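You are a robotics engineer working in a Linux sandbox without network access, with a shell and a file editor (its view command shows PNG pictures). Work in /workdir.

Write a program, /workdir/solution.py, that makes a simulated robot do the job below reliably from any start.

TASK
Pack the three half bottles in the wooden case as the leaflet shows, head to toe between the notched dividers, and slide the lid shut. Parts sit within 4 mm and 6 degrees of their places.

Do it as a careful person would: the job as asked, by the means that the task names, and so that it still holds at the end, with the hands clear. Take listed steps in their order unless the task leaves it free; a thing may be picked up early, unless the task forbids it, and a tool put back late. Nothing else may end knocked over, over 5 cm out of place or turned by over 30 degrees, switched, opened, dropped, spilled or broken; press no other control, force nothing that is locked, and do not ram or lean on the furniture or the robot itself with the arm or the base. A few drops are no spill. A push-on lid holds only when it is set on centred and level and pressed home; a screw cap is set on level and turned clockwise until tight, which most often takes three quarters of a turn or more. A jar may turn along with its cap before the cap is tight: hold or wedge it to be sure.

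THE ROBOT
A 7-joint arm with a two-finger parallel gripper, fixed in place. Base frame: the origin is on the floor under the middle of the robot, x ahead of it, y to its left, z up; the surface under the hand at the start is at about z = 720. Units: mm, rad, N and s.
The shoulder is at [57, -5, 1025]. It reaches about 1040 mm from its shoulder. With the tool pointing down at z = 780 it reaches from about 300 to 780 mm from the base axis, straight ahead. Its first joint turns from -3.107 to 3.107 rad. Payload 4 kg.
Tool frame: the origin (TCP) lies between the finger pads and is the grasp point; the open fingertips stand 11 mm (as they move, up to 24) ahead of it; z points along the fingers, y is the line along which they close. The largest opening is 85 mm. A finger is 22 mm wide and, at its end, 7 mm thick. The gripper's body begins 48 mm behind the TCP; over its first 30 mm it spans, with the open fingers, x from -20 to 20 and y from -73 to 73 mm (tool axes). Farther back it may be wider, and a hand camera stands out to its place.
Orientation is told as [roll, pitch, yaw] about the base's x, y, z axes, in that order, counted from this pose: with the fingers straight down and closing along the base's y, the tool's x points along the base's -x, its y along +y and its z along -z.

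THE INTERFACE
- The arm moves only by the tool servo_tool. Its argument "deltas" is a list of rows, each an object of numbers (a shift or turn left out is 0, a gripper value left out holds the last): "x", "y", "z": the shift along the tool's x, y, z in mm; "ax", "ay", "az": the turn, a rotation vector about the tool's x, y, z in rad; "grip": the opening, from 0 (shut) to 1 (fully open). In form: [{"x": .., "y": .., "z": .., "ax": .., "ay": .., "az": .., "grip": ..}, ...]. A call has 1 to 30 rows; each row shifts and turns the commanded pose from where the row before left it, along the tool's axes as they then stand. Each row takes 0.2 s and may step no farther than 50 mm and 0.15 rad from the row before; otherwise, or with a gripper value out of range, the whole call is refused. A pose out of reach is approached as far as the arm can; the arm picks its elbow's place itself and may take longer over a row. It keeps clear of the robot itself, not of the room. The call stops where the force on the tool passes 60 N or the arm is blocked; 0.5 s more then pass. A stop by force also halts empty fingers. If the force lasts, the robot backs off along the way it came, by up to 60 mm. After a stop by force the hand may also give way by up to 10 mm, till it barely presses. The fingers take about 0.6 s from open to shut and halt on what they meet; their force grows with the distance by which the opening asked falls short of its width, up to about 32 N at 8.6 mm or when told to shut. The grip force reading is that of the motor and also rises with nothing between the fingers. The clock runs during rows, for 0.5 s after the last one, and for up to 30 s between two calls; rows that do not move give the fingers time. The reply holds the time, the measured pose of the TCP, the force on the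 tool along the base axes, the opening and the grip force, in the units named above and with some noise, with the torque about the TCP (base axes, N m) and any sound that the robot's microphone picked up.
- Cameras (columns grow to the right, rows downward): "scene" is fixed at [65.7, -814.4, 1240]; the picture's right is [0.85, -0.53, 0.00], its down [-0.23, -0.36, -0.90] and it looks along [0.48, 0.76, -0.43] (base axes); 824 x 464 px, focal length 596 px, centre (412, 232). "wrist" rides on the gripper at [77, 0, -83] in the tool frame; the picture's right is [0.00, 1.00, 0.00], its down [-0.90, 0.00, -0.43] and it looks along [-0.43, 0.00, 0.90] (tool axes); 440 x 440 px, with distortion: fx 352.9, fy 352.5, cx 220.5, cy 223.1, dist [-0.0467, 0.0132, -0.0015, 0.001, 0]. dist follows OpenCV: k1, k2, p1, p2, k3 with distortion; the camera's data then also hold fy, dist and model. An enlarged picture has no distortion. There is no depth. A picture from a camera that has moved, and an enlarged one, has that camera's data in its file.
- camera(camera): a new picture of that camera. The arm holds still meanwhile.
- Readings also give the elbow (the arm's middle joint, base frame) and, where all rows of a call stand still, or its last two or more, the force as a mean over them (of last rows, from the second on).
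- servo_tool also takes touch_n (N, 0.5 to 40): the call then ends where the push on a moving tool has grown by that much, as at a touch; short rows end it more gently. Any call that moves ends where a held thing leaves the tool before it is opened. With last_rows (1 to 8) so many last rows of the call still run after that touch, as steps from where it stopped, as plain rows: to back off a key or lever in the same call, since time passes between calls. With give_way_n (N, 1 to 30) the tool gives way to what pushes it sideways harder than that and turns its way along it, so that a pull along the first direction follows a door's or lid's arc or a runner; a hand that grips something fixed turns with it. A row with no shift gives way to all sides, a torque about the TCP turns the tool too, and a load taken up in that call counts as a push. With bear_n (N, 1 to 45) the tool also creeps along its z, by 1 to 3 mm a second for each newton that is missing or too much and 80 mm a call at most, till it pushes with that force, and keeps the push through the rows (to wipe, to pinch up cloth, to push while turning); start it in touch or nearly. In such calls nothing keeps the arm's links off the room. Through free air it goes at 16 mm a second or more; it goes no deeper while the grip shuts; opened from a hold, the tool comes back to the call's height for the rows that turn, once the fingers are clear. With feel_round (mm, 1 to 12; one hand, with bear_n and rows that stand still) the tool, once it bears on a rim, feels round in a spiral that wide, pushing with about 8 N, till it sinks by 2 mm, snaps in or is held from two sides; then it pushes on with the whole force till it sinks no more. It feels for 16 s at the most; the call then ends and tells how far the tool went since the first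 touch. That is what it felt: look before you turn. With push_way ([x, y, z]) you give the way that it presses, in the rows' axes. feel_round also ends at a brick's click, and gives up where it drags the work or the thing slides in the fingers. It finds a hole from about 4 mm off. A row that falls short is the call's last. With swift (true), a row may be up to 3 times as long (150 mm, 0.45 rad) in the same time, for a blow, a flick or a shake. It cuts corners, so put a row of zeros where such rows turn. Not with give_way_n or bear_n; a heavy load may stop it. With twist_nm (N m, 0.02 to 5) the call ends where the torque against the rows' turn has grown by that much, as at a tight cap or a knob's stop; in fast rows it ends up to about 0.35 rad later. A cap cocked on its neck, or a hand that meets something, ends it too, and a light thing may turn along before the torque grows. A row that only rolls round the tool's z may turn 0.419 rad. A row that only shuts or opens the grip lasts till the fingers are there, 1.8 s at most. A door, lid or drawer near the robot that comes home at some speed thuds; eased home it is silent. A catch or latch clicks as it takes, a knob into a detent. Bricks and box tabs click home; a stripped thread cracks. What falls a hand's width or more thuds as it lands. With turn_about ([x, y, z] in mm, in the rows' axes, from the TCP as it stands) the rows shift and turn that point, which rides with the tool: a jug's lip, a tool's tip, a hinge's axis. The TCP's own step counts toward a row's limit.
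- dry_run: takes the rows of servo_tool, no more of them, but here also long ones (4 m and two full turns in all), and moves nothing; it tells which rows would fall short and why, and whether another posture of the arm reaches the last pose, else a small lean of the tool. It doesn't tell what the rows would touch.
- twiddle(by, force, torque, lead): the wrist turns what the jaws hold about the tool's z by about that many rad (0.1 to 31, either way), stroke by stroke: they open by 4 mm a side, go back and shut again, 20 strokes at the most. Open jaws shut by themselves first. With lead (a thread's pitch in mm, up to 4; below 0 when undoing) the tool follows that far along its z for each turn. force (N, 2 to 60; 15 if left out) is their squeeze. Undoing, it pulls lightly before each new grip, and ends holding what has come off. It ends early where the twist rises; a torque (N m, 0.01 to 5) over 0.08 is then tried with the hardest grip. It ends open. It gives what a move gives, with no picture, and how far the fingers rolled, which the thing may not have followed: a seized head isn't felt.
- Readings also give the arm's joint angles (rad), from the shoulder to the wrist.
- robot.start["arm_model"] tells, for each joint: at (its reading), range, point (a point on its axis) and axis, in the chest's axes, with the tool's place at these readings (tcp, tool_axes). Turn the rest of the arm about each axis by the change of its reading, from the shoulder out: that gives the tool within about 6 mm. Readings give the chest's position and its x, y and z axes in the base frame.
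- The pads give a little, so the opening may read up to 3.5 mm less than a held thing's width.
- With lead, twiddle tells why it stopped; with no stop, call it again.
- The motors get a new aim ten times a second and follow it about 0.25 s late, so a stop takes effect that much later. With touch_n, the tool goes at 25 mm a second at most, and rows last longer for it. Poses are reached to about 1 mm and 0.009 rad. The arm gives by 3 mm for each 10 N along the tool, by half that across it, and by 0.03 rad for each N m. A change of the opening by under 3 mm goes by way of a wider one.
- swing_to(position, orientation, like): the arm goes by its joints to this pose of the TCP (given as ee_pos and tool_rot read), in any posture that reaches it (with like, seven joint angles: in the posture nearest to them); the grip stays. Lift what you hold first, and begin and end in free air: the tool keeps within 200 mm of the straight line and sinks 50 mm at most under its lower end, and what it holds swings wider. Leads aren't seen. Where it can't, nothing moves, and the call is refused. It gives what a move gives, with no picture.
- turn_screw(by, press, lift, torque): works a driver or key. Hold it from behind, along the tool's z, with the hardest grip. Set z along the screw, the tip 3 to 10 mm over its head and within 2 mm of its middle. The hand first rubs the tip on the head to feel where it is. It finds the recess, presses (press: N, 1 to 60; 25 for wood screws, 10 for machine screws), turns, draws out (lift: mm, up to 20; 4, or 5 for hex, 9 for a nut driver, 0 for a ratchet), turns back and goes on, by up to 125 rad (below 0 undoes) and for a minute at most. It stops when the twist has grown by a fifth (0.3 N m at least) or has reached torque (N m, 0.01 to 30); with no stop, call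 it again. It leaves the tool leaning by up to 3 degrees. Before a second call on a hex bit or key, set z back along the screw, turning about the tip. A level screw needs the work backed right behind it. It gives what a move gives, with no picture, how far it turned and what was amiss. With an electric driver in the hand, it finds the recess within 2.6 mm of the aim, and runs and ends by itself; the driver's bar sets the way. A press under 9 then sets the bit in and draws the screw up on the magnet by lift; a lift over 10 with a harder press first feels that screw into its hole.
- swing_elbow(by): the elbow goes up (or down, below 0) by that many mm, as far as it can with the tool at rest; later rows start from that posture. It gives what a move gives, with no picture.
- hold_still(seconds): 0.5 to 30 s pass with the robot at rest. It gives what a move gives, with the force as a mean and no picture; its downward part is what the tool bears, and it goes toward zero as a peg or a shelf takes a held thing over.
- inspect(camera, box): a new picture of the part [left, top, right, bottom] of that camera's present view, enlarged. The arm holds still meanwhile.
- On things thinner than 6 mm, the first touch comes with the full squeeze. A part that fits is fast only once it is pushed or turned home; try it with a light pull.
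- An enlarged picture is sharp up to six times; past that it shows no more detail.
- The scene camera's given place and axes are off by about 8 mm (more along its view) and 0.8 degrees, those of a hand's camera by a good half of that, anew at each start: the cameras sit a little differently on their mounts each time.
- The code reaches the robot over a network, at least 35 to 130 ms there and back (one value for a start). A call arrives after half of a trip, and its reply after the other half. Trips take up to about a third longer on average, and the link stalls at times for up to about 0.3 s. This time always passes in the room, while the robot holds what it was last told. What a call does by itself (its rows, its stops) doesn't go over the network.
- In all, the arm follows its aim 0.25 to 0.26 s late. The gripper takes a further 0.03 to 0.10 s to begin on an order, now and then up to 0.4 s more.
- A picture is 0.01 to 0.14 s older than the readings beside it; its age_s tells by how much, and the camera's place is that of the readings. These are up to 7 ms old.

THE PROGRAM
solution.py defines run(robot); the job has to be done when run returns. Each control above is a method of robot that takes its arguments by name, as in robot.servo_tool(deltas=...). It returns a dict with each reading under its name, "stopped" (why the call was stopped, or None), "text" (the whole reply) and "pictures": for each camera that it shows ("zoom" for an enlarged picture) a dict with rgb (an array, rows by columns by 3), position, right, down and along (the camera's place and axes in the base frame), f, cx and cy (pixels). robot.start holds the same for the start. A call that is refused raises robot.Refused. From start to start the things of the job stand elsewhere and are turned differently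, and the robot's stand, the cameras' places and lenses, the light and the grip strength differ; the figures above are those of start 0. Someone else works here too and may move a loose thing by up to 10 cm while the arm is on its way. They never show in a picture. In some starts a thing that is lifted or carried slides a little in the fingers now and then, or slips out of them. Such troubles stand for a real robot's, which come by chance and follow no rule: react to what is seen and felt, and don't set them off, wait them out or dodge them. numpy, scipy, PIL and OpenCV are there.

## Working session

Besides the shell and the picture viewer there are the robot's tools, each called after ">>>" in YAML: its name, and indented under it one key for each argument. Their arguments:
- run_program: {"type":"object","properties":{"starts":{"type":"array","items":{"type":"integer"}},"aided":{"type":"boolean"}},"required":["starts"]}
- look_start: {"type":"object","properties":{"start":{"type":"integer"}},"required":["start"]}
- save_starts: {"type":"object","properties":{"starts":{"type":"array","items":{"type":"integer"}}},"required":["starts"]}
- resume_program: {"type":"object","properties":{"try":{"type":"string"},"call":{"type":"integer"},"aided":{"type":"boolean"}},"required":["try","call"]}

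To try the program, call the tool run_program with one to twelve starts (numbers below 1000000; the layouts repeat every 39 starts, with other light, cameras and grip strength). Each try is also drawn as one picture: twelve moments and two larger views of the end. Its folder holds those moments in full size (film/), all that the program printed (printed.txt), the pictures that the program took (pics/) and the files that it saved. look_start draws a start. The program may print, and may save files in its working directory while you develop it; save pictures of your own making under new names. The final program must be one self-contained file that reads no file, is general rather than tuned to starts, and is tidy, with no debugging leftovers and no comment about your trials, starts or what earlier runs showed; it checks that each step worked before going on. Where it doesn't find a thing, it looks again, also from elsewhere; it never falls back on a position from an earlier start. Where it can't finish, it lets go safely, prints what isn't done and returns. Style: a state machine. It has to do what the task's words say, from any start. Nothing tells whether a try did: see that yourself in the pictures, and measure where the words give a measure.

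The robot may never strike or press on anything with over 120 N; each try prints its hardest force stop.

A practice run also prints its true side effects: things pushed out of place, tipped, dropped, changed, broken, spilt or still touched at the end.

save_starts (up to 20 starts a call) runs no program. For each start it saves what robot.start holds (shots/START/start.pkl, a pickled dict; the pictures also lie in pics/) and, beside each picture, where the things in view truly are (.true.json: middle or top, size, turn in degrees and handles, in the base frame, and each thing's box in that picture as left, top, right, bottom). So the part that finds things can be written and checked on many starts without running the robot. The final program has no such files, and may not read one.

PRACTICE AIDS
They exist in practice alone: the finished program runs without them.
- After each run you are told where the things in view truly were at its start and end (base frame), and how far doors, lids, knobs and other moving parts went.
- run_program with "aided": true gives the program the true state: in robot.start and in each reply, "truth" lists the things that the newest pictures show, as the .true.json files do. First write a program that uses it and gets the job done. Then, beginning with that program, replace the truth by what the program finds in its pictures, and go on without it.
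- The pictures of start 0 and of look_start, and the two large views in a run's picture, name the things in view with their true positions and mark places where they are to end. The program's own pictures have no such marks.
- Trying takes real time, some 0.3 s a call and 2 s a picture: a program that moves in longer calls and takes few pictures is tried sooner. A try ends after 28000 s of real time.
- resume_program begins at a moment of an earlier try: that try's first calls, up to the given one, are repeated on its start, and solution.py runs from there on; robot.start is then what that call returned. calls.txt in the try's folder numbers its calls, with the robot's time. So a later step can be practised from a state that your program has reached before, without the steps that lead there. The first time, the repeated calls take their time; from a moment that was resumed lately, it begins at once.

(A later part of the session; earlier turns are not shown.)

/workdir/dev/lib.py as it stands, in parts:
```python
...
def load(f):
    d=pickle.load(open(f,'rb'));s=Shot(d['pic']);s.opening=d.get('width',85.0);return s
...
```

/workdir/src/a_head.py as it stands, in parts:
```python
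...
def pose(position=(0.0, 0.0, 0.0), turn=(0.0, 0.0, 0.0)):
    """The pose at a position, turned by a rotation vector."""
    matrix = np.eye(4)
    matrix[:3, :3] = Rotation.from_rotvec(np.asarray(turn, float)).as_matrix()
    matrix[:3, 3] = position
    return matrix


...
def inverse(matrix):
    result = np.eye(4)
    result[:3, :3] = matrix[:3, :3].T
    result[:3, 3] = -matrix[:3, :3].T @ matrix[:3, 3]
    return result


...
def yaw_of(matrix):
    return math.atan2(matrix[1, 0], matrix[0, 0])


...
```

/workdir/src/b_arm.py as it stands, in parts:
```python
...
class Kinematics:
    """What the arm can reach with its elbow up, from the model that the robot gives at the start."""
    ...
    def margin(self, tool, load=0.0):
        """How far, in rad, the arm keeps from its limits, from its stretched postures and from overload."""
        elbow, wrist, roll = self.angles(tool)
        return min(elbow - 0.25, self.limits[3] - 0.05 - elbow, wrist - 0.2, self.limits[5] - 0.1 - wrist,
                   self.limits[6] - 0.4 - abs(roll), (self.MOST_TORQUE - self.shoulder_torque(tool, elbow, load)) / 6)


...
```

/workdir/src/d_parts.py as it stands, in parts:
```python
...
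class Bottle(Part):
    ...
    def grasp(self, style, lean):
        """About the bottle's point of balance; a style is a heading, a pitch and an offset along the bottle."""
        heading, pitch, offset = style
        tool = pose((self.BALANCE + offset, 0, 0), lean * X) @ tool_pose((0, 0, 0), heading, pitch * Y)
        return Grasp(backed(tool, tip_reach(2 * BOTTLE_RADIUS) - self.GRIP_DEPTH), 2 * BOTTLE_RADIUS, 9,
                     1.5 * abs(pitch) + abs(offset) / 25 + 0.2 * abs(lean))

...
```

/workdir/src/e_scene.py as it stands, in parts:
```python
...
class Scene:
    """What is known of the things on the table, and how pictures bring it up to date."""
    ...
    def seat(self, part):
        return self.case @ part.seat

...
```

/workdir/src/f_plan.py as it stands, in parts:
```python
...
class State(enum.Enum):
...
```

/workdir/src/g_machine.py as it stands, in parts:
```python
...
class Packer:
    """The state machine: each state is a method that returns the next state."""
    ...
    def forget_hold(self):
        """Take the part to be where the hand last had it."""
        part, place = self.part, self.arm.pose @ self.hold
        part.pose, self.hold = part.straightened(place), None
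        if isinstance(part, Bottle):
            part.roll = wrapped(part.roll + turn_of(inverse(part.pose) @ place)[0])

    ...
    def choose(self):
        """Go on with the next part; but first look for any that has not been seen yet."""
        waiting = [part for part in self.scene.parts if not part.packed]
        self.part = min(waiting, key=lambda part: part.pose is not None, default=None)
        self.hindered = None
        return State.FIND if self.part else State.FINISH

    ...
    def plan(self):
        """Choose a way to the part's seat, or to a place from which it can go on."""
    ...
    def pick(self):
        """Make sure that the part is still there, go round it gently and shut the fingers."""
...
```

```bash
cd /workdir && cat src/g_machine.py
```

```text
# ---------------------------------------------------------------- the job

class Packer:
    """The state machine: each state is a method that returns the next state."""

    TRAVEL_Z = TABLE_Z + 200.0
    MOST_SETBACKS, MOST_MOVES, MOST_MOVES_FOR_LABEL = 10, 26, 14

    def __init__(self, robot):
        self.arm, self.scene = Arm(robot), Scene()
        self.part = None  # the part that is being dealt with
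        self.hindered = None  # the bottle that it is moved out of the way of
        self.way = None
        self.hold = None  # its pose in the tool's frame while it is held
        self.origin = None  # its pose when it was gripped

    def run(self):
        state = State.SURVEY
        state = _resume(self) or state  #DBG
        while state is not State.DONE:
            _mark(self, state)  #DBG
            try:
                state = getattr(self, state.name.lower())()
            except Setback as setback:
                print(f"{state.name.lower()}, {self.part.name if self.part else 'case'}: {setback}")
                _p('!!', setback)  #DBG
                if self.part:
                    self.part.setbacks += 1
                hopeless = self.part is None or self.part.setbacks > self.MOST_SETBACKS + 3
                state = State.FINISH if hopeless else State.RECOVER

    # ------------------------------------------------------------ looking

    def travel(self, goal, **pace):
        """Go to a pose, passing above everything on the table."""
        start = self.arm.pose
        over = [self.arm.kinematics.drawn_in(shifted(end, (self.TRAVEL_Z - end[2, 3]) * Z))
                for end in (start, goal) if end[2, 3] < self.TRAVEL_Z - 15]
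        self.arm.move(*over if apart(start, goal)[0] > 60 else (), goal, **pace)

    def viewpoint(self, target, distance, tilt, heading=-math.pi):
        """The tool's pose to see a point from, or None; it tilts outward or inward as far as the reach asks."""
        outward = np.cross(target - self.arm.kinematics.shoulder, Z)
        for extra in sorted(np.arange(-8, 16) * 0.05, key=abs):
            tool = tool_pose((0, 0, 0), heading, extra * outward / norm(outward) - tilt * Y)
            tool = shifted(tool, target - carried(tool @ CAMERA_ON_TOOL, distance * np.array([0, -0.13, 1])))
            if self.arm.kinematics.margin(tool) > 0.1:
                return tool
        return None

    def look(self, *views):
        """Pictures from those of the views that are within reach."""
        shots = []
        for tool in (self.viewpoint(*view) for view in views):
            if tool is not None:
                self.travel(tool, exact=False)
                shots.append(self.arm.shot())
        if not shots:
            raise Setback("no view of the place is within reach")
        return shots

    def look_round(self, target, distance):
        return self.look((target, distance, 0.15, -1.5 * math.pi), (target, distance, 0.7), (target, distance, 0.2),
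                         (target, distance, 0.15, -0.5 * math.pi))

    def look_over_table(self, shift=0.0):
        return self.look(*((np.array([610 - shift, y + 2 * shift, TABLE_Z + 40]), 480, 0.35) for y in (-270, 50, 370)))

    def look_at_case(self):
        """Two pictures of the case, whose pose is measured anew; if it was moved, it is searched for."""
        scene = self.scene
        for _ in range(2):
            middle = carried(scene.case, (CASE_RIM - 20) * Z)
            shots = self.look((middle + 55 * Y, 335, 0.35), (middle - 55 * Y, 335, 0.35))
            if scene.track_case(shots):
                return shots
            if not (scene.retrace_case(shots) or scene.retrace_case(self.look_over_table())):
                break
        raise Setback("the case is not to be seen")

    def sight_divider(self, freedom):
        """Measure in one picture how the held divider sits in the fingers and where the case is."""
        part, shot = self.part, self.arm.shot()
        fit = self.scene.fit([shot], part, shot.tool @ self.hold, freedom, (4, 2, 1, 0.7))
        if fit.share > 0.6 and fit.weakest > 0.5:
            self.hold = inverse(shot.tool) @ fit.pose
        part.pose = shot.tool @ self.hold
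        if not self.scene.track_case([shot], (0, 1)):
            raise Setback("the case is not where it was")

    # ------------------------------------------------------------ handling

    def tool_for(self, place):
        """The tool's pose at which the held part has a pose."""
        return place @ inverse(self.hold)

    def lift(self):
        """Raise the held part until it can pass over the case."""
        arm = self.arm
        start = arm.pose
        arm.move(shifted(start, 25 * Z), step=6)
        arm.move(arm.kinematics.drawn_in(shifted(start, self.part.lift_from(start @ self.hold) * Z)), step=25)

    def bring_over(self, goal):
        self.arm.move(self.arm.kinematics.drawn_in(shifted(self.tool_for(goal), self.part.lift_from(goal) * Z)),
                      step=30, turn=0.12)

    def set_down(self, goal):
        """Lower the held part to a pose until something bears it, and let go."""
        arm, tool = self.arm, self.tool_for(goal)
        middle = self.hold[:3, 3]
        touched = False
        if arm.pose[2, 3] > tool[2, 3] + 20:
            arm.settle(shifted(tool, (arm.pose - tool)[2, 3] * Z), middle, 0.9)
            touched = arm.feel(shifted(tool, 12 * Z), 5, 4.0)
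        if touched and arm.pose[2, 3] > tool[2, 3] + 25:
            raise Setback("it met something on the way down")
        if not touched:
            arm.settle(shifted(tool, 12 * Z), middle)
            if not arm.feel(shifted(tool, -10 * Z), 5, 1.0):
                raise Setback("nothing bears it")
        _p('    at', _d(goal, arm.pose @ self.hold))  #DBG
        self.let_go()

    def forget_hold(self):
        """Take the part to be where the hand last had it."""
        part, place = self.part, self.arm.pose @ self.hold
        part.pose, self.hold = part.straightened(place), None
        if isinstance(part, Bottle):
            part.roll = wrapped(part.roll + turn_of(inverse(part.pose) @ place)[0])

    def let_go(self):
        arm = self.arm
        arm.grip(self.way.grasp.release)
        self.forget_hold()
        arm.feel(backed(arm.pose, 25), 15, 5.0)
        arm.move(backed(arm.pose, 70), exact=False)
        arm.grip(85)

    # ------------------------------------------------------------ states

    def survey(self):
        """Look over the table, find the case, learn the camera's mount from views all round it, and find the parts."""
        scene = self.scene
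        for shift in (0, 50, -50):
            overview = self.look_over_table(shift)
            found = scene.spot_case(overview)
            if found is not None:
                middle = carried(found.pose, CASE_RIM * Z)
                shots = self.look((middle, 330, 0.15, -1.5 * math.pi), (middle + 70 * Y, 380, 0.3), (middle, 310, 0.7),
                                  (middle - 70 * Y, 380, 0.3), (middle, 330, 0.15, -0.5 * math.pi))
                if scene.calibrate(overview + shots, found.pose) or scene.calibrate(shots, found.pose):
                    break
        else:
            raise Setback("it is not to be seen")
        for part in scene.parts:
            fit = scene.spot_level(overview, part)
            part.pose = part.home = fit and fit.pose
        # A closer look at the rack shows the labels, and whatever the overview has missed there.
        seen = [bottle.pose[:3, 3] for bottle in scene.bottles if bottle.pose is not None]
        shots = self.look((np.mean(seen, axis=0), 320, 0.35)) if seen else overview
        for bottle in scene.bottles:
            fit = bottle.pose is not None and scene.identify(shots, bottle, [bottle.pose]) or scene.spot_level(shots, bottle)
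            if fit:
                scene.set_part(shots, bottle, fit.pose)
                bottle.home = bottle.pose
        return State.CHOOSE

    def choose(self):
        """Go on with the next part; but first look for any that has not been seen yet."""
        waiting = [part for part in self.scene.parts if not part.packed]
        self.part = min(waiting, key=lambda part: part.pose is not None, default=None)
        self.hindered = None
        return State.FIND if self.part else State.FINISH

    def find(self):
        """Look for the part where it was, if that was on its stand."""
        scene, part = self.scene, self.part
        if part.pose is None or abs(part.pose[2, 3] - part.rest_height) > 6 or part.pose[2, 2] < 0.99:
            return State.SEARCH
        shots = self.look((part.pose[:3, 3], *part.view))
        level = pose((*part.pose[:2, 3], part.rest_height), yaw_of(part.pose) * Z)
        fit = scene.identify(shots, part, [level])
        if fit is None or fit.share < part.least_share + 0.1 or apart(fit.pose, level)[0] > 8:
            return State.SEARCH
        scene.set_part(shots, part, fit.pose)
        return State.PLAN

    def search(self):
        """Look for the part from several sides: around where it was, then all over the table."""
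        scene, part = self.scene, self.part
        unseen = part.pose is None
        targets = [np.array([x, y, TABLE_Z + 50]) for y in (350, 50, -250, 600, -500) for x in (470, 690)]
        if not unseen:
            last = np.r_[part.pose[:2, 3], TABLE_Z + 60]
            targets = [last, *sorted(targets, key=lambda target: norm(target - last))]
        for target in targets:
            shots = self.look_round(target, 380)
            fit = None if unseen else scene.identify(shots, part, [part.pose], FREE)
            if fit is None or fit.share < part.least_share + 0.15:
                fit = scene.spot_fallen(shots, part, target)
            if fit and norm((fit.pose[:3, 3] - target)[:2]) > 40:
                shots = self.look_round(fit.pose[:3, 3], 350)
                fit = scene.identify(shots, part, [fit.pose], FREE)
            if fit:
                break
        else:
            part.setbacks += self.MOST_SETBACKS // 2
            raise Setback("it is not to be seen")
        scene.set_part(shots, part, fit.pose)
        for other in scene.parts:
            if other is not part and not other.packed and other.pose is not None and apart(other.pose, part.pose)[0] < 200:
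                fit = scene.identify(shots, other, [other.pose], FREE)
                if fit and apart(fit.pose, other.pose)[0] > 3:
                    other.pose = fit.pose
        if unseen:
            part.home = part.pose
        return State.CHOOSE if unseen else State.PLAN

    def plan(self):
        """Choose a way to the part's seat, or to a place from which it can go on."""
        scene, part = self.scene, self.part
        if scene.is_seated(part) and self.hindered is None and (not isinstance(part, Bottle) or abs(part.roll) < 0.09
                                                               or part.moves >= self.MOST_MOVES_FOR_LABEL):
            part.packed = True
            scene.set_case(scene.case)
            return State.PRESS_HOME if isinstance(part, Divider) and not part.lower else State.CHOOSE
        if part.moves >= self.MOST_MOVES:
            return State.FINISH
        planner = Planner(self.arm.kinematics, scene, part)
        if isinstance(part, Bottle):
            return self.plan_bottle(planner)
        if isinstance(part, Divider):
            self.way = (planner.into_slots() or planner.onto_end_wall(part.pose, part.pinches(part.pose))
                        or planner.across_corner())
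        else:
            self.way = planner.into_grooves()
        if self.way is None:
            raise Setback("there is no room to grip it")
        return State.PICK

    def plan_bottle(self, planner):
        """A bottle is rolled in a cradle until its label will end on top; a neighbour that leaves no room is moved."""
        scene, part = self.scene, self.part

        def cradles_for(bottle, clear_of):
            return [cradle for cradle in scene.free_cradles(bottle) if apart(cradle, clear_of.pose)[0] > 100]

        if self.hindered:
            cradles = cradles_for(part, self.hindered)
            if any(apart(part.pose, cradle)[0] < 10 for cradle in cradles):
                return State.CHOOSE
            self.way = planner.into_cradle(cradles)
        else:
            patient = part.moves < self.MOST_MOVES_FOR_LABEL
            self.way = planner.label_up() if patient else planner.label_anyhow(part.pose)
            self.way = self.way or planner.into_cradle(scene.free_cradles(part))
            for other in scene.bottles if self.way is None else ():
                near = min(apart(other.pose, place)[0] for place in (part.pose, scene.seat(part))) < 100
                if other is not part and near and cradles_for(other, part) and other.moves < self.MOST_MOVES_FOR_LABEL:
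                    self.part, self.hindered, other.packed = other, part, False
                    return State.FIND
            self.way = self.way or planner.label_anyhow(part.pose)
        if self.way is None:
            raise Setback("there is no room to grip it")
        return State.PICK

    def pick(self):
        """Make sure that the part is still there, go round it gently and shut the fingers."""
        arm, part, grasp = self.arm, self.part, self.way.grasp
        _p('    way', self.way.state.name, 'cost %.2f' % self.way.cost, grasp.tool[:3, 3].round(1), 'z', self.way.pick[:3, 2].round(2), self.way.put[:3, 2].round(2), 'to', _sh(self.way.goal))  #DBG
        self.travel(arm.kinematics.drawn_in(shifted(backed(self.way.pick, 45), 65 * Z)))
        arm.grip(grasp.opening)
        level = part.pose[2, 2] > 0.9999
        fit = self.scene.fit([arm.shot()], part, part.pose, LEVEL if level else FREE, (3, 1.5, 1))
        if fit.seen > 20 and fit.share < 0.4:
            raise Setback("it has moved")
        if level and fit.share > 0.6 and apart(fit.pose, part.pose)[0] < 3:
            part.pose = between(part.pose, fit.pose, 0.6)
        tool = part.pose @ grasp.approach
        arm.move(backed(tool, 45), backed(tool, 22), step=25)
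        arm.settle(backed(tool, 22), slack=0.9)
        if not arm.feel(tool, 4):
            arm.settle(tool, slack=1.2)
        elif apart(arm.pose, tool)[0] > 4:
            raise Setback("the fingers met something")
        else:
            arm.feel(backed(arm.pose, 2), 15)
        part.moves += 1
        self.origin = part.pose
        miss = inverse(arm.pose) @ tool
        arm.clasp(grasp.width)
        # The pads centre the part and square it; what else the hand is off by stays.
        self.hold = pose(miss[:3, 3] * (1, 0, 1), turn_of(miss) * Y) @ inverse(grasp.tool)
        arm.shot()  #DBG
        return State.CARRY

    def carry(self):
        arm, part, goal = self.arm, self.part, self.way.goal
        if isinstance(part, Lid) and self.scene.lid_depth(self.origin):
            return State.SLIDE_LID
        if isinstance(part, Bottle) and apart(part.straightened(goal), self.origin)[0] < 8 and self.origin[2, 2] > 0.998:
            arm.move(shifted(arm.pose, 12 * Z), step=6)
            arm.move(shifted(self.tool_for(goal), 12 * Z), turn=0.1)
            return self.way.state
        self.lift()
        if isinstance(part, Bottle) and arm.opening < arm.held_width - 1.0:
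            raise Setback("it has slid toward the fingertips")
        if not isinstance(part, Lid):
            self.bring_over(goal)
        return self.way.state

    def slot_divider(self):
        """Level the divider on the case's sides, line it up over its slots and lower it, giving way to the sides."""
        arm, scene, part = self.arm, self.scene, self.part
        rest = inverse(scene.case) @ self.way.goal
        drop = CASE_RIM + DIVIDER_HALF_HEIGHT - rest[2, 3]
        self.sight_divider((1,))
        # Pressed on both walls, it turns back from any slide in the fingers, and its height there is known.
        on_rim = scene.case @ shifted(rest, drop * Z - math.copysign(14, rest[0, 3]) * X)
        arm.settle(shifted(self.tool_for(on_rim), (arm.pose - self.tool_for(on_rim))[2, 3] * Z), slack=0.9)
        if not arm.feel(shifted(self.tool_for(on_rim), -6 * Z), 7, 1.5):
            raise Setback("the case's sides do not bear it")
        _p('    levelled', _d(on_rim, arm.pose @ self.hold))  #DBG
        sunk = (arm.pose - self.tool_for(on_rim))[2, 3]
        if sunk > 11:
            raise Setback("it hangs askew")
        self.hold = inverse(arm.pose) @ shifted(arm.pose @ self.hold, -sunk * Z)
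        arm.move(shifted(self.tool_for(scene.case @ rest), (drop + 6) * Z), step=8)
        self.sight_divider((0, 1))
        tool = self.tool_for(scene.case @ rest)
        entry = shifted(tool, (drop + 3) * Z)
        arm.settle(entry, carried(self.hold, -DIVIDER_HALF_HEIGHT * Z))
        touched = arm.feel(shifted(arm.pose, -11 * Z), 4, 1.0, 1.5)
        if abs(arm.load()[1] @ arm.pose[:3, 1]) > 0.14 or touched and arm.pose[2, 3] > entry[2, 3] - 6:
            raise Setback("it missed the slots")
        # A rub at the end far from the fingers would pivot the divider and jam it, so it keeps to the near end.
        near = (tool @ self.hold)[:3, 0] * np.sign(self.hold[0, 0])
        rubs = 0
        for depth in (16, 34, drop + 3):
            while arm.feel(shifted(entry, 0.7 * near - depth * Z), 4, 2.0, 1.5) and apart(arm.pose, tool)[0] > 12:
                rubs += 1
                if rubs > 2:
                    raise Setback("it stuck in the slots")
        arm.shot()  #DBG
        self.let_go()
        part.pose = scene.seat(part)
        return State.CHECK

    def seat_bottle(self):
        self.set_down(self.way.goal)
        return State.CHECK

    def slide_lid(self):
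        """Feel for the grooves from above, as the lid's nose hangs low by an unknown amount, then push it home."""
        arm, lid = self.arm, self.part

        def at(depth, height=0.7):
            return self.tool_for(self.scene.case @ lid.in_grooves(depth, height))

        entered = self.scene.lid_depth(self.origin)
        if entered is None:
            arm.move(at(-12, 50), step=25, turn=0.1)
            if arm.feel(at(-12, 11), 3, 4.0):
                raise Setback("it met something in front of the case")
            for height in np.arange(11, -3, -1.5):
                arm.settle(at(-4, height), carried(self.hold, -LID_HALF_X * X))
                if not arm.feel(at(14, height), 2.5, 1.0):
                    break
                arm.feel(at(-4, height), 20)
            else:
                raise Setback("it does not enter the grooves")
            _p('    entered at', height)  #DBG
            arm.feel(at(30), 4, 1.0, 2.0)
            entered = 30
        force = 5
        for depth in (depth for depth in (80, 160, lid.HOME_DEPTH - 10) if depth > entered):
            while arm.feel(at(depth), force, 4.0, 1.5) and force < 11:
                force += 2
        arm.feel(at(lid.HOME_DEPTH + 5), force, 1.0, 1.5)
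        _p('    at', _d(self.scene.seat(lid), arm.pose @ self.hold))  #DBG
        self.let_go()
        return State.CHECK

    def set_aside(self):
        self.set_down(self.way.goal)
        return State.CHOOSE if self.hindered else State.FIND

    def check(self):
        """Look whether the part is in its seat, and whether the bottles that were packed still are."""
        scene, part = self.scene, self.part
        shots = self.look_at_case()
        for other in scene.bottles if isinstance(part, Bottle) else ():
            if other.packed:
                fit = scene.identify(shots, other, [other.pose])
                other.pose = fit.pose if fit else other.pose
                other.packed = fit is not None and scene.is_seated(other)
        if isinstance(part, Lid):
            fit = scene.fit(shots, part, scene.seat(part), (0,), (6, 3, 2, 1))
            fit = fit if fit.weakest > 0.5 else None
        else:
            fit = scene.identify(shots, part, [scene.seat(part)], (0, 1, 2, 4, 5))
        if fit is None:
            return State.FIND
        scene.set_part(shots, part, fit.pose)
        return State.PLAN

    def press_home(self):
        """Press an upper divider down near each end with the shut fingers, since the lid has to pass over it."""
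        arm, part, seat = self.arm, self.part, self.scene.seat(self.part)
        part.packed = False
        arm.grip(0)
        heading = yaw_of(seat) + math.pi * round((heading_of(arm.pose) - yaw_of(seat)) / math.pi)
        heights = []
        for along in (-75, 75, -75, 75):
            top = carried(seat, (along, 0, DIVIDER_HALF_HEIGHT))
            tools = [backed(tool_pose(top + 11 * abs(math.sin(pitch)) * Z, heading, pitch * seat[:3, 1]), tip_reach(0))
                     for pitch in (0, -0.2, 0.2)]
            tool = max(tools, key=lambda tool: min(arm.kinematics.margin(tool), 0.2))
            arm.move(shifted(tool, 40 * Z), shifted(tool, 14 * Z), step=30)
            arm.feel(shifted(tool, -5 * Z), 8 + 3 * len(heights), 1.0)
            heights.append(arm.pose[2, 3] - tool[2, 3])
            _p('    pressed', round(heights[-1], 1))  #DBG
            arm.move(shifted(tool, 40 * Z), step=20)
            if len(heights) > 1 and max(heights[-2:]) < 1.2:
                part.packed = True
                break
        arm.grip(85)
        if part.packed:
            return State.CHOOSE
        part.pose = shifted(seat, max(5.0, np.mean(heights[-2:])) * Z)
        return State.PLAN

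    def recover(self):
        """Free the hand and draw it back, then look at the case and for the part."""
        arm, part = self.arm, self.part
        arm.shot()  #DBG
        if arm.held_width:
            return State.PUT_BACK
        if self.hold is not None:
            self.forget_hold()
        elif self.way and arm.opening < self.way.grasp.opening - 2:
            arm.grip(self.way.grasp.opening)
        if arm.pose[2, 3] < self.TRAVEL_Z:
            arm.feel(backed(arm.pose, 70), 15, 5.0)
        arm.grip(85)
        return State.CHECK if part.setbacks <= self.MOST_SETBACKS else State.FINISH

    def put_back(self):
        """Set the held part down to grip it anew: a divider held upright on the end wall, else where it was taken."""
        arm, part, grasp = self.arm, self.part, self.way.grasp
        if isinstance(part, Lid):
            place = arm.pose @ self.hold
            if (self.scene.lid_depth(place) or 0) > 40:
                self.let_go()
                return State.CHECK
            if apart(place, self.origin)[0] > 130:
                arm.feel(shifted(arm.pose, 45 * self.scene.case[:3, 0]), 15, 3.0, 2.0)
        arm.feel(shifted(arm.pose, part.lift_from(arm.pose @ self.hold) * Z), 25, 4.0, 8.0)
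        goal = self.origin
        if isinstance(part, Divider) and grasp.width == part.THICK:
            self.look_at_case()
            way = Planner(arm.kinematics, self.scene, part).onto_end_wall(self.origin, [grasp])
            goal = way.goal if way else goal
        self.bring_over(goal)
        try:
            self.set_down(goal)
        except Setback:
            if not arm.held_width:
                raise
            arm.feel(shifted(arm.pose, -100 * Z), 5, 4.0)
            self.let_go()
        return State.CHECK if part.setbacks <= self.MOST_SETBACKS else State.FINISH

    def finish(self):
        """Leave the hand open and clear, and tell what is left undone."""
        arm = self.arm
        with contextlib.suppress(Setback):
            if arm.held_width:
                arm.feel(shifted(arm.pose, -150 * Z), 5, 4.0)
                self.let_go()
            arm.feel(shifted(arm.pose, max(0.0, self.TRAVEL_Z + 40 - arm.pose[2, 3]) * Z), 20, 5.0)
        undone = [part.name for part in self.scene.parts if not part.packed]
        print(f"Not packed: {', '.join(undone)}." if undone else "The case is packed and shut.")
        return State.DONE


def run(robot):
    robot = _Log(robot)  #DBG
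    Packer(robot).run()
```

```bash
cd /workdir && cat dev/log.py dev/lib.py dev/dl.sh dev/pv.py; ls runs | tail -30
```

```text
# ---- development log
import pickle as _pk, atexit as _ax, os as _os, time as _tm
class _Log:
    def __init__(s, robot):
        s._r = robot; s.start = robot.start; s.Refused = robot.Refused; s.calls = []; s.tag = ''; s.n = 0
        if _RESUME:
            s.first = _pk.load(open('/workdir/runs/%s/first.pkl' % _RESUME[0], 'rb')); s.now = robot.start; s.start = s.first; s.n = _RESUME[1]
        _pk.dump(dict(s.start), open('first.pkl', 'wb'))
        s.f = open('calls.pkl', 'wb')
    def __getattr__(s, n):
        f = getattr(s._r, n)
        def g(**k):
            r = f(**k); s.n += 1
            rec = {a: b for a, b in r.items() if a != 'pictures'}
            rec['pics'] = {c: {a: b for a, b in p.items()} for c, p in r.get('pictures', {}).items()}
            if rec['pics']: _p('      picture, call', s.n)
            _pk.dump((n, s.tag, k, rec, s.n), s.f); s.f.flush()
            return r
        return g
    def save(s): pass
def _sh(T): return '%s yaw %.2f tilt %s' % (T[:3,3].round(1), math.degrees(yaw_of(T)), np.degrees(T[2,:2]).round(1))
def _d(A, B):
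    D = inverse(A) @ B
    return '%s %s' % (D[:3,3].round(1), np.degrees(turn_of(D)).round(1))
_DBG = open('dbg.txt', 'w', buffering=1)
def _p(*a): print(*a, file=_DBG)
def _st(arm, tag=''):
    r = arm.reply
    _p(tag, arm.robot.n, 't', r['time'], arm.pose[:3,3].round(1), r['tool_rot'], 'F', r['wrist_force'], 'T', r['torque'], 'w', r['width'], r['grip_force'], 'q', np.round(r['joint angles'],1), (r['stopped'] or '')[:70])
_T0 = _tm.time()
def _mark(m, state):
    r = m.arm.robot; r.tag = state.name + ' ' + (m.part.name if m.part else '')
    _p('==', state.name, m.part.name if m.part else '', 'call', r.n, 't', m.arm.reply['time'], 'real %.0f cpu %.0f' % (_tm.time() - _T0, _tm.process_time()))
    _os.makedirs('states', exist_ok=True)
    sc = m.scene
    _pk.dump(dict(state=state.name, case=sc.case, mount=sc.vision.mount, part=sc.parts.index(m.part) if m.part else None, hold=m.hold,
                  parts=[{k: v for k, v in p.__dict__.items() if k in ('name', 'pose', 'home', 'packed', 'moves', 'setbacks', 'roll', 'label')} for p in sc.parts]), open('states/%d_%s.pkl' % (r.n, state.name), 'wb'))
def _resume(m):
    if not _RESUME: return None
    import glob
    d = _pk.load(open(sorted(glob.glob('/workdir/runs/%s/states/%d_*.pkl' % _RESUME[:2]), key=_os.path.getmtime)[0], 'rb'))
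    sc = m.scene; sc.case = d['case']; sc.vision.mount = d['mount']
    for p, e in zip(sc.parts, d['parts']): p.__dict__.update(e)
    m.part = sc.parts[d['part']] if d['part'] is not None else None
    m.arm.reply = m.arm.robot.now
    if 'width' not in m.arm.reply: m.arm.send([{}])
    return State[d['state']]
np.set_printoptions(suppress=True, linewidth=200)
def _zoom(m, point, half=110):
    p = m.arm.robot.start['pictures']['scene']; d = np.asarray(point) - p['position']
    u, v = (p['f'] * (d @ p[a]) / (d @ p['along']) + p[c] for a, c in (('right', 'cx'), ('down', 'cy')))
    m.arm.robot.inspect(camera='scene', box=[int(max(0, u - half)), int(max(0, v - half * 0.56)), int(min(824, u + half)), int(min(464, v + half * 0.56))])
import glob,pickle,sys
for _f in sorted(glob.glob('/workdir/src/*.py')):
    exec(compile(open(_f).read(),_f,'exec'))
def load(f):
    d=pickle.load(open(f,'rb'));s=Shot(d['pic']);s.opening=d.get('width',85.0);return s
def draw(v,shot,shape,place,sc=2,im=None,others=(),reach=1.0):
    if im is None: im=cv2.resize(shot.rgb.astype(np.uint8)[:,:,::-1],None,fx=sc,fy=sc,interpolation=cv2.INTER_CUBIC)
    pts,found,n,w,_=v.match_edges(shot,shape,place,reach,others)
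    at=v.pixels(shot,carried(place,pts))
    for a,f,k in zip(at,found,w):
        ok=k>0 and norm(a-f)<1
        cv2.circle(im,tuple(int(round(t*8)) for t in (a+0.5)*sc-0.5),8,(0,255,0) if ok else (255,0,255),-1,cv2.LINE_AA,3)
    return im
def tile(ims,cols,f='/tmp/a.png'):
    ims=list(ims)+[np.zeros_like(ims[0])]*(-len(ims)%cols)
    cv2.imwrite(f,np.vstack([np.hstack(ims[i:i+cols]) for i in range(0,len(ims),cols)]))
def show(T): return '%s yaw %.2f tilt %s'%(T[:3,3].round(2),math.degrees(yaw_of(T)),np.degrees(T[2,:2]).round(2))
np.set_printoptions(suppress=True,linewidth=170)
def runlog(d):
    start,calls=pickle.load(open(d+'/log.pkl','rb'));out=[];w=start['width'];truth={}
    for n,tag,k,rec in calls:
        w=rec.get('width',w)
        for t in rec.get('truth') or []: truth.setdefault((t['name'],t['tilt']),t)
        for c,p in rec['pics'].items():
            if k.get('camera')=='wrist':
                s=Shot(p);s.opening=w;s.tag=tag;s.pic=p;s.truth=rec.get('truth');out.append(s)
    return start,calls,out,truth
def ortho(v,s,T,ru,rv,res,grid=10):
    a=np.arange(ru[0],ru[1],res);b=np.arange(rv[0],rv[1],res)
    A,B=np.meshgrid(a,b);uv=v.pixels(s,carried(T,np.dstack([A,B,0*A]))).astype(np.float32)
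    im=cv2.remap(s.rgb.astype(np.uint8),uv[...,0],uv[...,1],cv2.INTER_CUBIC)[:,:,::-1].copy()
    for t in np.arange(np.ceil(ru[0]/grid)*grid,ru[1],grid):
        k=int(round((t-ru[0])/res));im[::6,min(k,len(a)-1)]=(255,255,0);cv2.putText(im,'%g'%t,(k+2,12),0,0.35,(0,255,0))
    for t in np.arange(np.ceil(rv[0]/grid)*grid,rv[1],grid):
        k=int(round((t-rv[0])/res));im[min(k,len(b)-1),::6]=(255,255,0);cv2.putText(im,'%g'%t,(2,k-2),0,0.35,(0,255,0))
    return im
def calls_of(d):
    out=[]
    with open(sorted(glob.glob('/workdir/runs/%s*'%d))[0]+'/calls.pkl','rb') as f:
        while True:
            try: out.append(pickle.load(f))
            except EOFError: return out
def shots_of(d):
    out={};w=85.0
    for n,tag,k,rec,i in calls_of(d):
        w=rec.get('width',w)
        for c,p in rec['pics'].items():
            s=Shot(p);s.opening=w;s.tag=tag;s.truth=rec.get('truth');out[i]=s
    return out
def state_of(d,i):
    return pickle.load(open(sorted(glob.glob('/workdir/runs/%s*'%d))[0]+'/states/%d.pkl'%i,'rb'))
def bgr(s,sc=1.0): return cv2.resize(s.rgb.astype(np.uint8)[:,:,::-1],None,fx=sc,fy=sc,interpolation=cv2.INTER_CUBIC)

_p=_st=_mark=lambda *a: None
_sh=_d=lambda *a: ''
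def states_of(run):
    fs=glob.glob(sorted(glob.glob('/workdir/runs/%s*'%run))[0]+'/states/*')
    import os
    return sorted((int(f.split('/')[-1].split('_')[0]),os.path.getmtime(f),f) for f in fs)
def scene_at(run,i):
    d=pickle.load(open([f for n,_,f in states_of(run) if n<=i][-1],'rb'))
    sc=Scene();sc.case=d['case'];sc.vision.mount=d['mount']
    for p,e in zip(sc.parts,d['parts']): p.__dict__.update(e)
    return sc,(sc.parts[d['part']] if d['part'] is not None else None),d
#!/bin/bash
# dl.sh run : compact debug log
d=/workdir/runs/$1; [ -d $d ] || d=$(ls -d /workdir/runs/$1* | tail -1)
sed -n '/== CHOOSE\|== FIND\|== PICK\|== CARRY\|== SET\|== SLIDE\|== CHECK/,$p' $d/dbg.txt | sed -e 's/ q \[[^]]*\]//' -e 's/^ *//' -e 's/stopped in row \([0-9]*\): the force.*/TOUCH \1/' -e 's/  */ /g' -e 's/tilt \[0\. 0\.\] //' | grep -v "^picture\|== CHOOSE" | cut -c1-170
exec(open('/workdir/dev/lib.py').read())
S=shots_of(sys.argv[1]);sc=float(sys.argv[2]);ids=[int(a) for a in sys.argv[3:]]
ims=[cv2.resize(bgr(S[i]),(int(440*sc),int(440*sc)),interpolation=cv2.INTER_CUBIC) for i in ids]
for im,i in zip(ims,ids): cv2.putText(im,str(i),(4,16),0,0.6,(0,255,0),2)
tile(ims,min(len(ims),max(1,int(1800/440/sc))))
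006_start26
007_start0
008_start15
009_start15
010_start15
011_start15
012_start15
013_start15
014_start12
014_start15
014_start2
014_start26
015_start12
015_start15
015_start2
015_start26
016_start0
016_start15
017_start39
017_start40
017_start41
017_start42
017_start44
017_start47
017_start49
017_start51
017_start58
017_start59
017_start65
017_start68
```

```bash
cd /workdir && ls shots/2 shots/2/pics; python3 -c "
import json
for t in json.load(open('shots/2/pics/000_scene.true.json')) if isinstance(json.load(open('shots/2/pics/000_scene.true.json')),list) else json.load(open('shots/2/pics/000_scene.true.json')).items(): print(t)
" | cut -c1-400; cat dev/p1.py
```

```text
shots/2:
pics
start.pkl

shots/2/pics:
000_scene.json
000_scene.png
000_scene.true.json
000_wrist.json
000_wrist.png
000_wrist.true.json
('time_s', 0.0)
('things', [{'name': 'wooden case', 'centre': [685.0, 51.0, 769.0], 'size': [274.0, 270.0, 98.0], 'yaw': -95.0, 'tilt': 0, 'foot_top_z': [720.0, 817.0], 'box': [371, 225, 470, 282]}, {'name': 'wide notched divider', 'centre': [510.0, 350.0, 745.0], 'size': [254.0, 8.0, 38.0], 'yaw': -90.0, 'tilt': 0, 'foot_top_z': [726.0, 764.0], 'box': [329, 230, 356, 257]}, {'name': 'wide notched divider', 'cent
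exec(open('/workdir/dev/lib.py').read())
import json,time
K=Kinematics(pickle.load(open('/workdir/shots/2/start.pkl','rb')))
for st in map(int,sys.argv[1:]):
    t=json.load(open(f'/workdir/shots/{st}/pics/000_scene.true.json'))['things']
    P=parts_in_order();C=CaseShape()
    c=[x for x in t if x['name']=='wooden case'][0];case=pose((*c['centre'][:2],720),math.radians(c['yaw'])*Z)
    lid=[x for x in t if 'lid' in x['name']][0]['centre'];x0,y0=lid[0]-207,lid[1]+314
    h=-math.pi/2
    for p,q in zip(P,[(x0,y0+300,h),(x0,y0-300,h),(x0+126,y0+300,h),(x0+274,y0+300,h),(x0+200,y0+300,-h),(x0+40,y0+300,h),(x0+40,y0-300,h),(x0+207,y0-314,h)]):
        p.pose=pose((q[0],q[1],p.rest_height),q[2]*Z)
    print('start',st)
    for p in P:
        t0=time.time();obs=[(C,case)]+[(o.shape,o.pose) for o in P if o is not p]
        ranked=[]
        for w in p.ways():
            pick,put=p.pose@w.grasp,case@w.seat@w.grasp
            poses=[pick,shifted(pick,110*Z),put,shifted(put,(110 if p.name!='lid' else 40)*Z)]
            if p.name=='lid': poses+=[case@pose((275,0,z))@w.seat@w.grasp for z in (0,40)]
            m=min(K.margin(T) for T in poses)
            if m>0: ranked.append((w.cost+2*max(0,0.3-m),m,w,pick,put))
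        ranked.sort(key=lambda r:r[0])
        for cost,m,w,pick,put in ranked:
            c1=clearance(pick,p.opening,obs)
            if c1<2: continue
            c2=clearance(put,p.release,obs)
            if c2<1.0: continue
            print('  %-20s cost %.2f m %.2f cl %.1f %.1f'%(p.name,cost,m,c1,c2),'g',w.grasp[:3,3].round(),'head %.2f %.2f'%(heading_of(pick),heading_of(put)),'z',pick[:3,2].round(2),put[:3,2].round(2),'%.1fs'%(time.time()-t0));break
        else: print('  ',p.name,'NONE',len(ranked))
        p.pose=case@p.seat
```

```bash
cd /workdir && cat > dev/p2.py <<'EOF'
exec(open('/workdir/dev/lib.py').read())
import json,time,types
def scene_of(st):
    t=json.load(open(f'/workdir/shots/{st}/pics/000_scene.true.json'))['things']
    sc=Scene()
    c=[x for x in t if x['name']=='wooden case'][0];sc.case=pose((*c['centre'][:2],720),math.radians(c['yaw'])*Z)
    lid=[x for x in t if 'lid' in x['name']][0]['centre'];x0,y0=lid[0]-207,lid[1]+314
    h=-math.pi/2
    for p,q in zip(sc.parts,[(x0,y0+300,h),(x0,y0-300,h),(x0+126,y0+300,h),(x0+274,y0+300,h),(x0+200,y0+300,-h),(x0+40,y0+300,h),(x0+40,y0-300,h),(x0+207,y0-314,h)]):
        p.pose=p.home=pose((q[0],q[1],p.rest_height),q[2]*Z)
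    return sc
def fake(st):
    m=Packer.__new__(Packer);m.scene=scene_of(st);m.part=m.hindered=m.way=m.hold=m.origin=None
    m.arm=types.SimpleNamespace(kinematics=Kinematics(pickle.load(open(f'/workdir/shots/{st}/start.pkl','rb'))))
    return m
def simulate(m,verbose=True,state=None,stop=None):
    state=state or State.CHOOSE;log=[];T=0
    for _ in range(400):
        if state is State.CHOOSE:
            if stop and stop.packed: break
            state=m.choose()
        elif state in (State.FIND,State.SEARCH,State.CHECK): state=State.PLAN
        elif state is State.PRESS_HOME: state=State.CHOOSE
        elif state is State.PLAN:
            t0=time.time()
            try: state=m.plan()
            except Setback as e: log.append('NONE(%s)'%m.part.name);break
            dt=time.time()-t0;T+=dt
        elif state is State.PICK:
            p,w=m.part,m.way;p.moves+=1
            old=getattr(p,'roll',0)
            m.arm.pose=w.put;m.hold=inverse(w.grasp.tool);m.forget_hold()
            K=m.arm.kinematics
            if verbose: print('  %-20s %-12s cost %.2f'%(p.name,w.state.name,w.cost),'g',w.grasp.tool[:3,3].round(),'z',w.pick[:3,2].round(2),w.put[:3,2].round(2),'m %.2f %.2f'%(K.margin(w.pick,p.weight),K.margin(w.put,p.weight)),'to',p.pose[:3,3].round(),'yaw %.0f'%math.degrees(yaw_of(p.pose)),'roll %.2f'%getattr(p,'roll',0),'%.1fs'%dt)
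            if isinstance(p,Divider) and w.state is State.SLOT_DIVIDER:
                log.append('%s%.0f'%(p.name[0]+p.name[6],(p.pose-m.scene.seat(p))[2,3]));p.pose=m.scene.seat(p)
            else: log.append(p.name[:3]+('*' if w.state is State.SET_ASIDE else '')+('(%.2f)'%p.roll if isinstance(p,Bottle) and abs(p.roll)>0.01 else ''))
            state=State.CHOOSE if m.hindered else State.PLAN
        else: break
    return ' '.join(log)+' | %s %.0fs'%(state.name,T)
if __name__=='__main__' and len(sys.argv)>1 and sys.argv[0].endswith('p2.py'):
    for st in map(int,sys.argv[1:]):
        print(st,simulate(fake(st),len(sys.argv)<4),flush=True)
EOF
python3 dev/p2.py 15 2
```

```text
  lower dark divider   SET_ASIDE    cost 0.20 g [30. -0. 28.] z [-0.  0. -1.] [-0.  0. -1.] m 0.33 0.75 to [602. 231. 836.] yaw -2 roll 0.00 0.4s
  lower dark divider   SET_ASIDE    cost 0.20 g [-29.  -0.  28.] z [-0.  0. -1.] [-0.  0. -1.] m 0.86 0.86 to [602. 231. 836.] yaw -2 roll 0.00 0.2s
  lower dark divider   SET_ASIDE    cost 0.20 g [-29.  -0.  28.] z [-0.  0. -1.] [-0.  0. -1.] m 0.86 0.86 to [602. 231. 836.] yaw -2 roll 0.00 0.2s
  lower dark divider   SET_ASIDE    cost 0.20 g [-29.  -0.  28.] z [-0.  0. -1.] [-0.  0. -1.] m 0.86 0.86 to [602. 231. 836.] yaw -2 roll 0.00 0.2s
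  lower dark divider   SET_ASIDE    cost 0.20 g [-29.  -0.  28.] z [-0.  0. -1.] [-0.  0. -1.] m 0.86 0.86 to [602. 231. 836.] yaw -2 roll 0.00 0.2s
  lower dark divider   SET_ASIDE    cost 0.20 g [-29.  -0.  28.] z [-0.  0. -1.] [-0.  0. -1.] m 0.86 0.86 to [602. 231. 836.] yaw -2 roll 0.00 0.2s
  lower dark divider   SET_ASIDE    cost 0.20 g [-29.  -0.  28.] z [-0.  0. -1.] [-0.  0. -1.] m 0.86 0.86 to [602. 231. 836.] yaw -2 roll 0.00 0.2s
  lower dark divider   SET_ASIDE    cost 0.20 g [-29.  -0.  28.] z [-0.  0. -1.] [-0.  0. -1.] m 0.86 0.86 to [602. 231. 836.] yaw -2 roll 0.00 0.2s
  lower dark divider   SET_ASIDE    cost 0.20 g [-29.  -0.  28.] z [-0.  0. -1.] [-0.  0. -1.] m 0.86 0.86 to [602. 231. 836.] yaw -2 roll 0.00 0.2s
  lower dark divider   SET_ASIDE    cost 0.20 g [-29.  -0.  28.] z [-0.  0. -1.] [-0.  0. -1.] m 0.86 0.86 to [602. 231. 836.] yaw -2 roll 0.00 0.3s
  lower dark divider   SET_ASIDE    cost 0.20 g [-29.  -0.  28.] z [-0.  0. -1.] [-0.  0. -1.] m 0.86 0.86 to [602. 231. 836.] yaw -2 roll 0.00 0.3s
  lower dark divider   SET_ASIDE    cost 0.20 g [-29.  -0.  28.] z [-0.  0. -1.] [-0.  0. -1.] m 0.86 0.86 to [602. 231. 836.] yaw -2 roll 0.00 0.2s
  lower dark divider   SET_ASIDE    cost 0.20 g [-29.  -0.  28.] z [-0.  0. -1.] [-0.  0. -1.] m 0.86 0.86 to [602. 231. 836.] yaw -2 roll 0.00 0.2s
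  lower dark divider   SET_ASIDE    cost 0.20 g [-29.  -0.  28.] z [-0.  0. -1.] [-0.  0. -1.] m 0.86 0.86 to [602. 231. 836.] yaw -2 roll 0.00 0.3s
  lower dark divider   SET_ASIDE    cost 0.20 g [-29.  -0.  28.] z [-0.  0. -1.] [-0.  0. -1.] m 0.86 0.86 to [602. 231. 836.] yaw -2 roll 0.00 0.3s
  lower dark divider   SET_ASIDE    cost 0.20 g [-29.  -0.  28.] z [-0.  0. -1.] [-0.  0. -1.] m 0.86 0.86 to [602. 231. 836.] yaw -2 roll 0.00 0.3s
  lower dark divider   SET_ASIDE    cost 0.20 g [-29.  -0.  28.] z [-0.  0. -1.] [-0.  0. -1.] m 0.86 0.86 to [602. 231. 836.] yaw -2 roll 0.00 0.2s
  lower dark divider   SET_ASIDE    cost 0.20 g [-29.  -0.  28.] z [-0.  0. -1.] [-0.  0. -1.] m 0.86 0.86 to [602. 231. 836.] yaw -2 roll 0.00 0.2s
  lower dark divider   SET_ASIDE    cost 0.20 g [-29.  -0.  28.] z [-0.  0. -1.] [-0.  0. -1.] m 0.86 0.86 to [602. 231. 836.] yaw -2 roll 0.00 0.2s
  lower dark divider   SET_ASIDE    cost 0.20 g [-29.  -0.  28.] z [-0.  0. -1.] [-0.  0. -1.] m 0.86 0.86 to [602. 231. 836.] yaw -2 roll 0.00 0.3s
  lower dark divider   SET_ASIDE    cost 0.20 g [-29.  -0.  28.] z [-0.  0. -1.] [-0.  0. -1.] m 0.86 0.86 to [602. 231. 836.] yaw -2 roll 0.00 0.3s
  lower dark divider   SET_ASIDE    cost 0.20 g [-29.  -0.  28.] z [-0.  0. -1.] [-0.  0. -1.] m 0.86 0.86 to [602. 231. 836.] yaw -2 roll 0.00 0.3s
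  lower dark divider   SET_ASIDE    cost 0.20 g [-29.  -0.  28.] z [-0.  0. -1.] [-0.  0. -1.] m 0.86 0.86 to [602. 231. 836.] yaw -2 roll 0.00 0.3s
  lower dark divider   SET_ASIDE    cost 0.20 g [-29.  -0.  28.] z [-0.  0. -1.] [-0.  0. -1.] m 0.86 0.86 to [602. 231. 836.] yaw -2 roll 0.00 0.3s
  lower dark divider   SET_ASIDE    cost 0.20 g [-29.  -0.  28.] z [-0.  0. -1.] [-0.  0. -1.] m 0.86 0.86 to [602. 231. 836.] yaw -2 roll 0.00 0.3s
  lower dark divider   SET_ASIDE    cost 0.20 g [-29.  -0.  28.] z [-0.  0. -1.] [-0.  0. -1.] m 0.86 0.86 to [602. 231. 836.] yaw -2 roll 0.00 0.3s
15 low* low* low* low* low* low* low* low* low* low* low* low* low* low* low* low* low* low* low* low* low* low* low* low* low* low* | FINISH 6s
  lower dark divider   SET_ASIDE    cost 0.20 g [-29.  -0.  28.] z [-0.  0. -1.] [-0.  0. -1.] m 0.38 0.69 to [696. 181. 836.] yaw -5 roll 0.00 0.5s
  lower dark divider   SET_ASIDE    cost 0.20 g [-29.  -0.  28.] z [-0.  0. -1.] [-0.  0. -1.] m 0.69 0.69 to [696. 181. 836.] yaw -5 roll 0.00 0.2s
  lower dark divider   SET_ASIDE    cost 0.20 g [-29.  -0.  28.] z [-0.  0. -1.] [-0.  0. -1.] m 0.69 0.69 to [696. 181. 836.] yaw -5 roll 0.00 0.3s
  lower dark divider   SET_ASIDE    cost 0.20 g [-29.  -0.  28.] z [-0.  0. -1.] [-0.  0. -1.] m 0.69 0.69 to [696. 181. 836.] yaw -5 roll 0.00 0.3s
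  lower dark divider   SET_ASIDE    cost 0.20 g [-29.  -0.  28.] z [-0.  0. -1.] [-0.  0. -1.] m 0.69 0.69 to [696. 181. 836.] yaw -5 roll 0.00 0.2s
  lower dark divider   SET_ASIDE    cost 0.20 g [-29.  -0.  28.] z [-0.  0. -1.] [-0.  0. -1.] m 0.69 0.69 to [696. 181. 836.] yaw -5 roll 0.00 0.3s
  lower dark divider   SET_ASIDE    cost 0.20 g [-29.  -0.  28.] z [-0.  0. -1.] [-0.  0. -1.] m 0.69 0.69 to [696. 181. 836.] yaw -5 roll 0.00 0.3s
  lower dark divider   SET_ASIDE    cost 0.20 g [-29.  -0.  28.] z [-0.  0. -1.] [-0.  0. -1.] m 0.69 0.69 to [696. 181. 836.] yaw -5 roll 0.00 0.3s
  lower dark divider   SET_ASIDE    cost 0.20 g [-29.  -0.  28.] z [-0.  0. -1.] [-0.  0. -1.] m 0.69 0.69 to [696. 181. 836.] yaw -5 roll 0.00 0.3s
  lower dark divider   SET_ASIDE    cost 0.20 g [-29.  -0.  28.] z [-0.  0. -1.] [-0.  0. -1.] m 0.69 0.69 to [696. 181. 836.] yaw -5 roll 0.00 0.3s
  lower dark divider   SET_ASIDE    cost 0.20 g [-29.  -0.  28.] z [-0.  0. -1.] [-0.  0. -1.] m 0.69 0.69 to [696. 181. 836.] yaw -5 roll 0.00 0.3s
  lower dark divider   SET_ASIDE    cost 0.20 g [-29.  -0.  28.] z [-0.  0. -1.] [-0.  0. -1.] m 0.69 0.69 to [696. 181. 836.] yaw -5 roll 0.00 0.3s
  lower dark divider   SET_ASIDE    cost 0.20 g [-29.  -0.  28.] z [-0.  0. -1.] [-0.  0. -1.] m 0.69 0.69 to [696. 181. 836.] yaw -5 roll 0.00 0.3s
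  lower dark divider   SET_ASIDE    cost 0.20 g [-29.  -0.  28.] z [-0.  0. -1.] [-0.  0. -1.] m 0.69 0.69 to [696. 181. 836.] yaw -5 roll 0.00 0.6s
  lower dark divider   SET_ASIDE    cost 0.20 g [-29.  -0.  28.] z [-0.  0. -1.] [-0.  0. -1.] m 0.69 0.69 to [696. 181. 836.] yaw -5 roll 0.00 0.3s
  lower dark divider   SET_ASIDE    cost 0.20 g [-29.  -0.  28.] z [-0.  0. -1.] [-0.  0. -1.] m 0.69 0.69 to [696. 181. 836.] yaw -5 roll 0.00 0.3s
  lower dark divider   SET_ASIDE    cost 0.20 g [-29.  -0.  28.] z [-0.  0. -1.] [-0.  0. -1.] m 0.69 0.69 to [696. 181. 836.] yaw -5 roll 0.00 0.3s
  lower dark divider   SET_ASIDE    cost 0.20 g [-29.  -0.  28.] z [-0.  0. -1.] [-0.  0. -1.] m 0.69 0.69 to [696. 181. 836.] yaw -5 roll 0.00 0.3s
  lower dark divider   SET_ASIDE    cost 0.20 g [-29.  -0.  28.] z [-0.  0. -1.] [-0.  0. -1.] m 0.69 0.69 to [696. 181. 836.] yaw -5 roll 0.00 0.3s
  lower dark divider   SET_ASIDE    cost 0.20 g [-29.  -0.  28.] z [-0.  0. -1.] [-0.  0. -1.] m 0.69 0.69 to [696. 181. 836.] yaw -5 roll 0.00 0.3s
  lower dark divider   SET_ASIDE    cost 0.20 g [-29.  -0.  28.] z [-0.  0. -1.] [-0.  0. -1.] m 0.69 0.69 to [696. 181. 836.] yaw -5 roll 0.00 0.3s
  lower dark divider   SET_ASIDE    cost 0.20 g [-29.  -0.  28.] z [-0.  0. -1.] [-0.  0. -1.] m 0.69 0.69 to [696. 181. 836.] yaw -5 roll 0.00 0.3s
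  lower dark divider   SET_ASIDE    cost 0.20 g [-29.  -0.  28.] z [-0.  0. -1.] [-0.  0. -1.] m 0.69 0.69 to [696. 181. 836.] yaw -5 roll 0.00 0.3s
  lower dark divider   SET_ASIDE    cost 0.20 g [-29.  -0.  28.] z [-0.  0. -1.] [-0.  0. -1.] m 0.69 0.69 to [696. 181. 836.] yaw -5 roll 0.00 0.3s
  lower dark divider   SET_ASIDE    cost 0.20 g [-29.  -0.  28.] z [-0.  0. -1.] [-0.  0. -1.] m 0.69 0.69 to [696. 181. 836.] yaw -5 roll 0.00 0.3s
  lower dark divider   SET_ASIDE    cost 0.20 g [-29.  -0.  28.] z [-0.  0. -1.] [-0.  0. -1.] m 0.69 0.69 to [696. 181. 836.] yaw -5 roll 0.00 0.3s
2 low* low* low* low* low* low* low* low* low* low* low* low* low* low* low* low* low* low* low* low* low* low* low* low* low* low* | FINISH 8s
```

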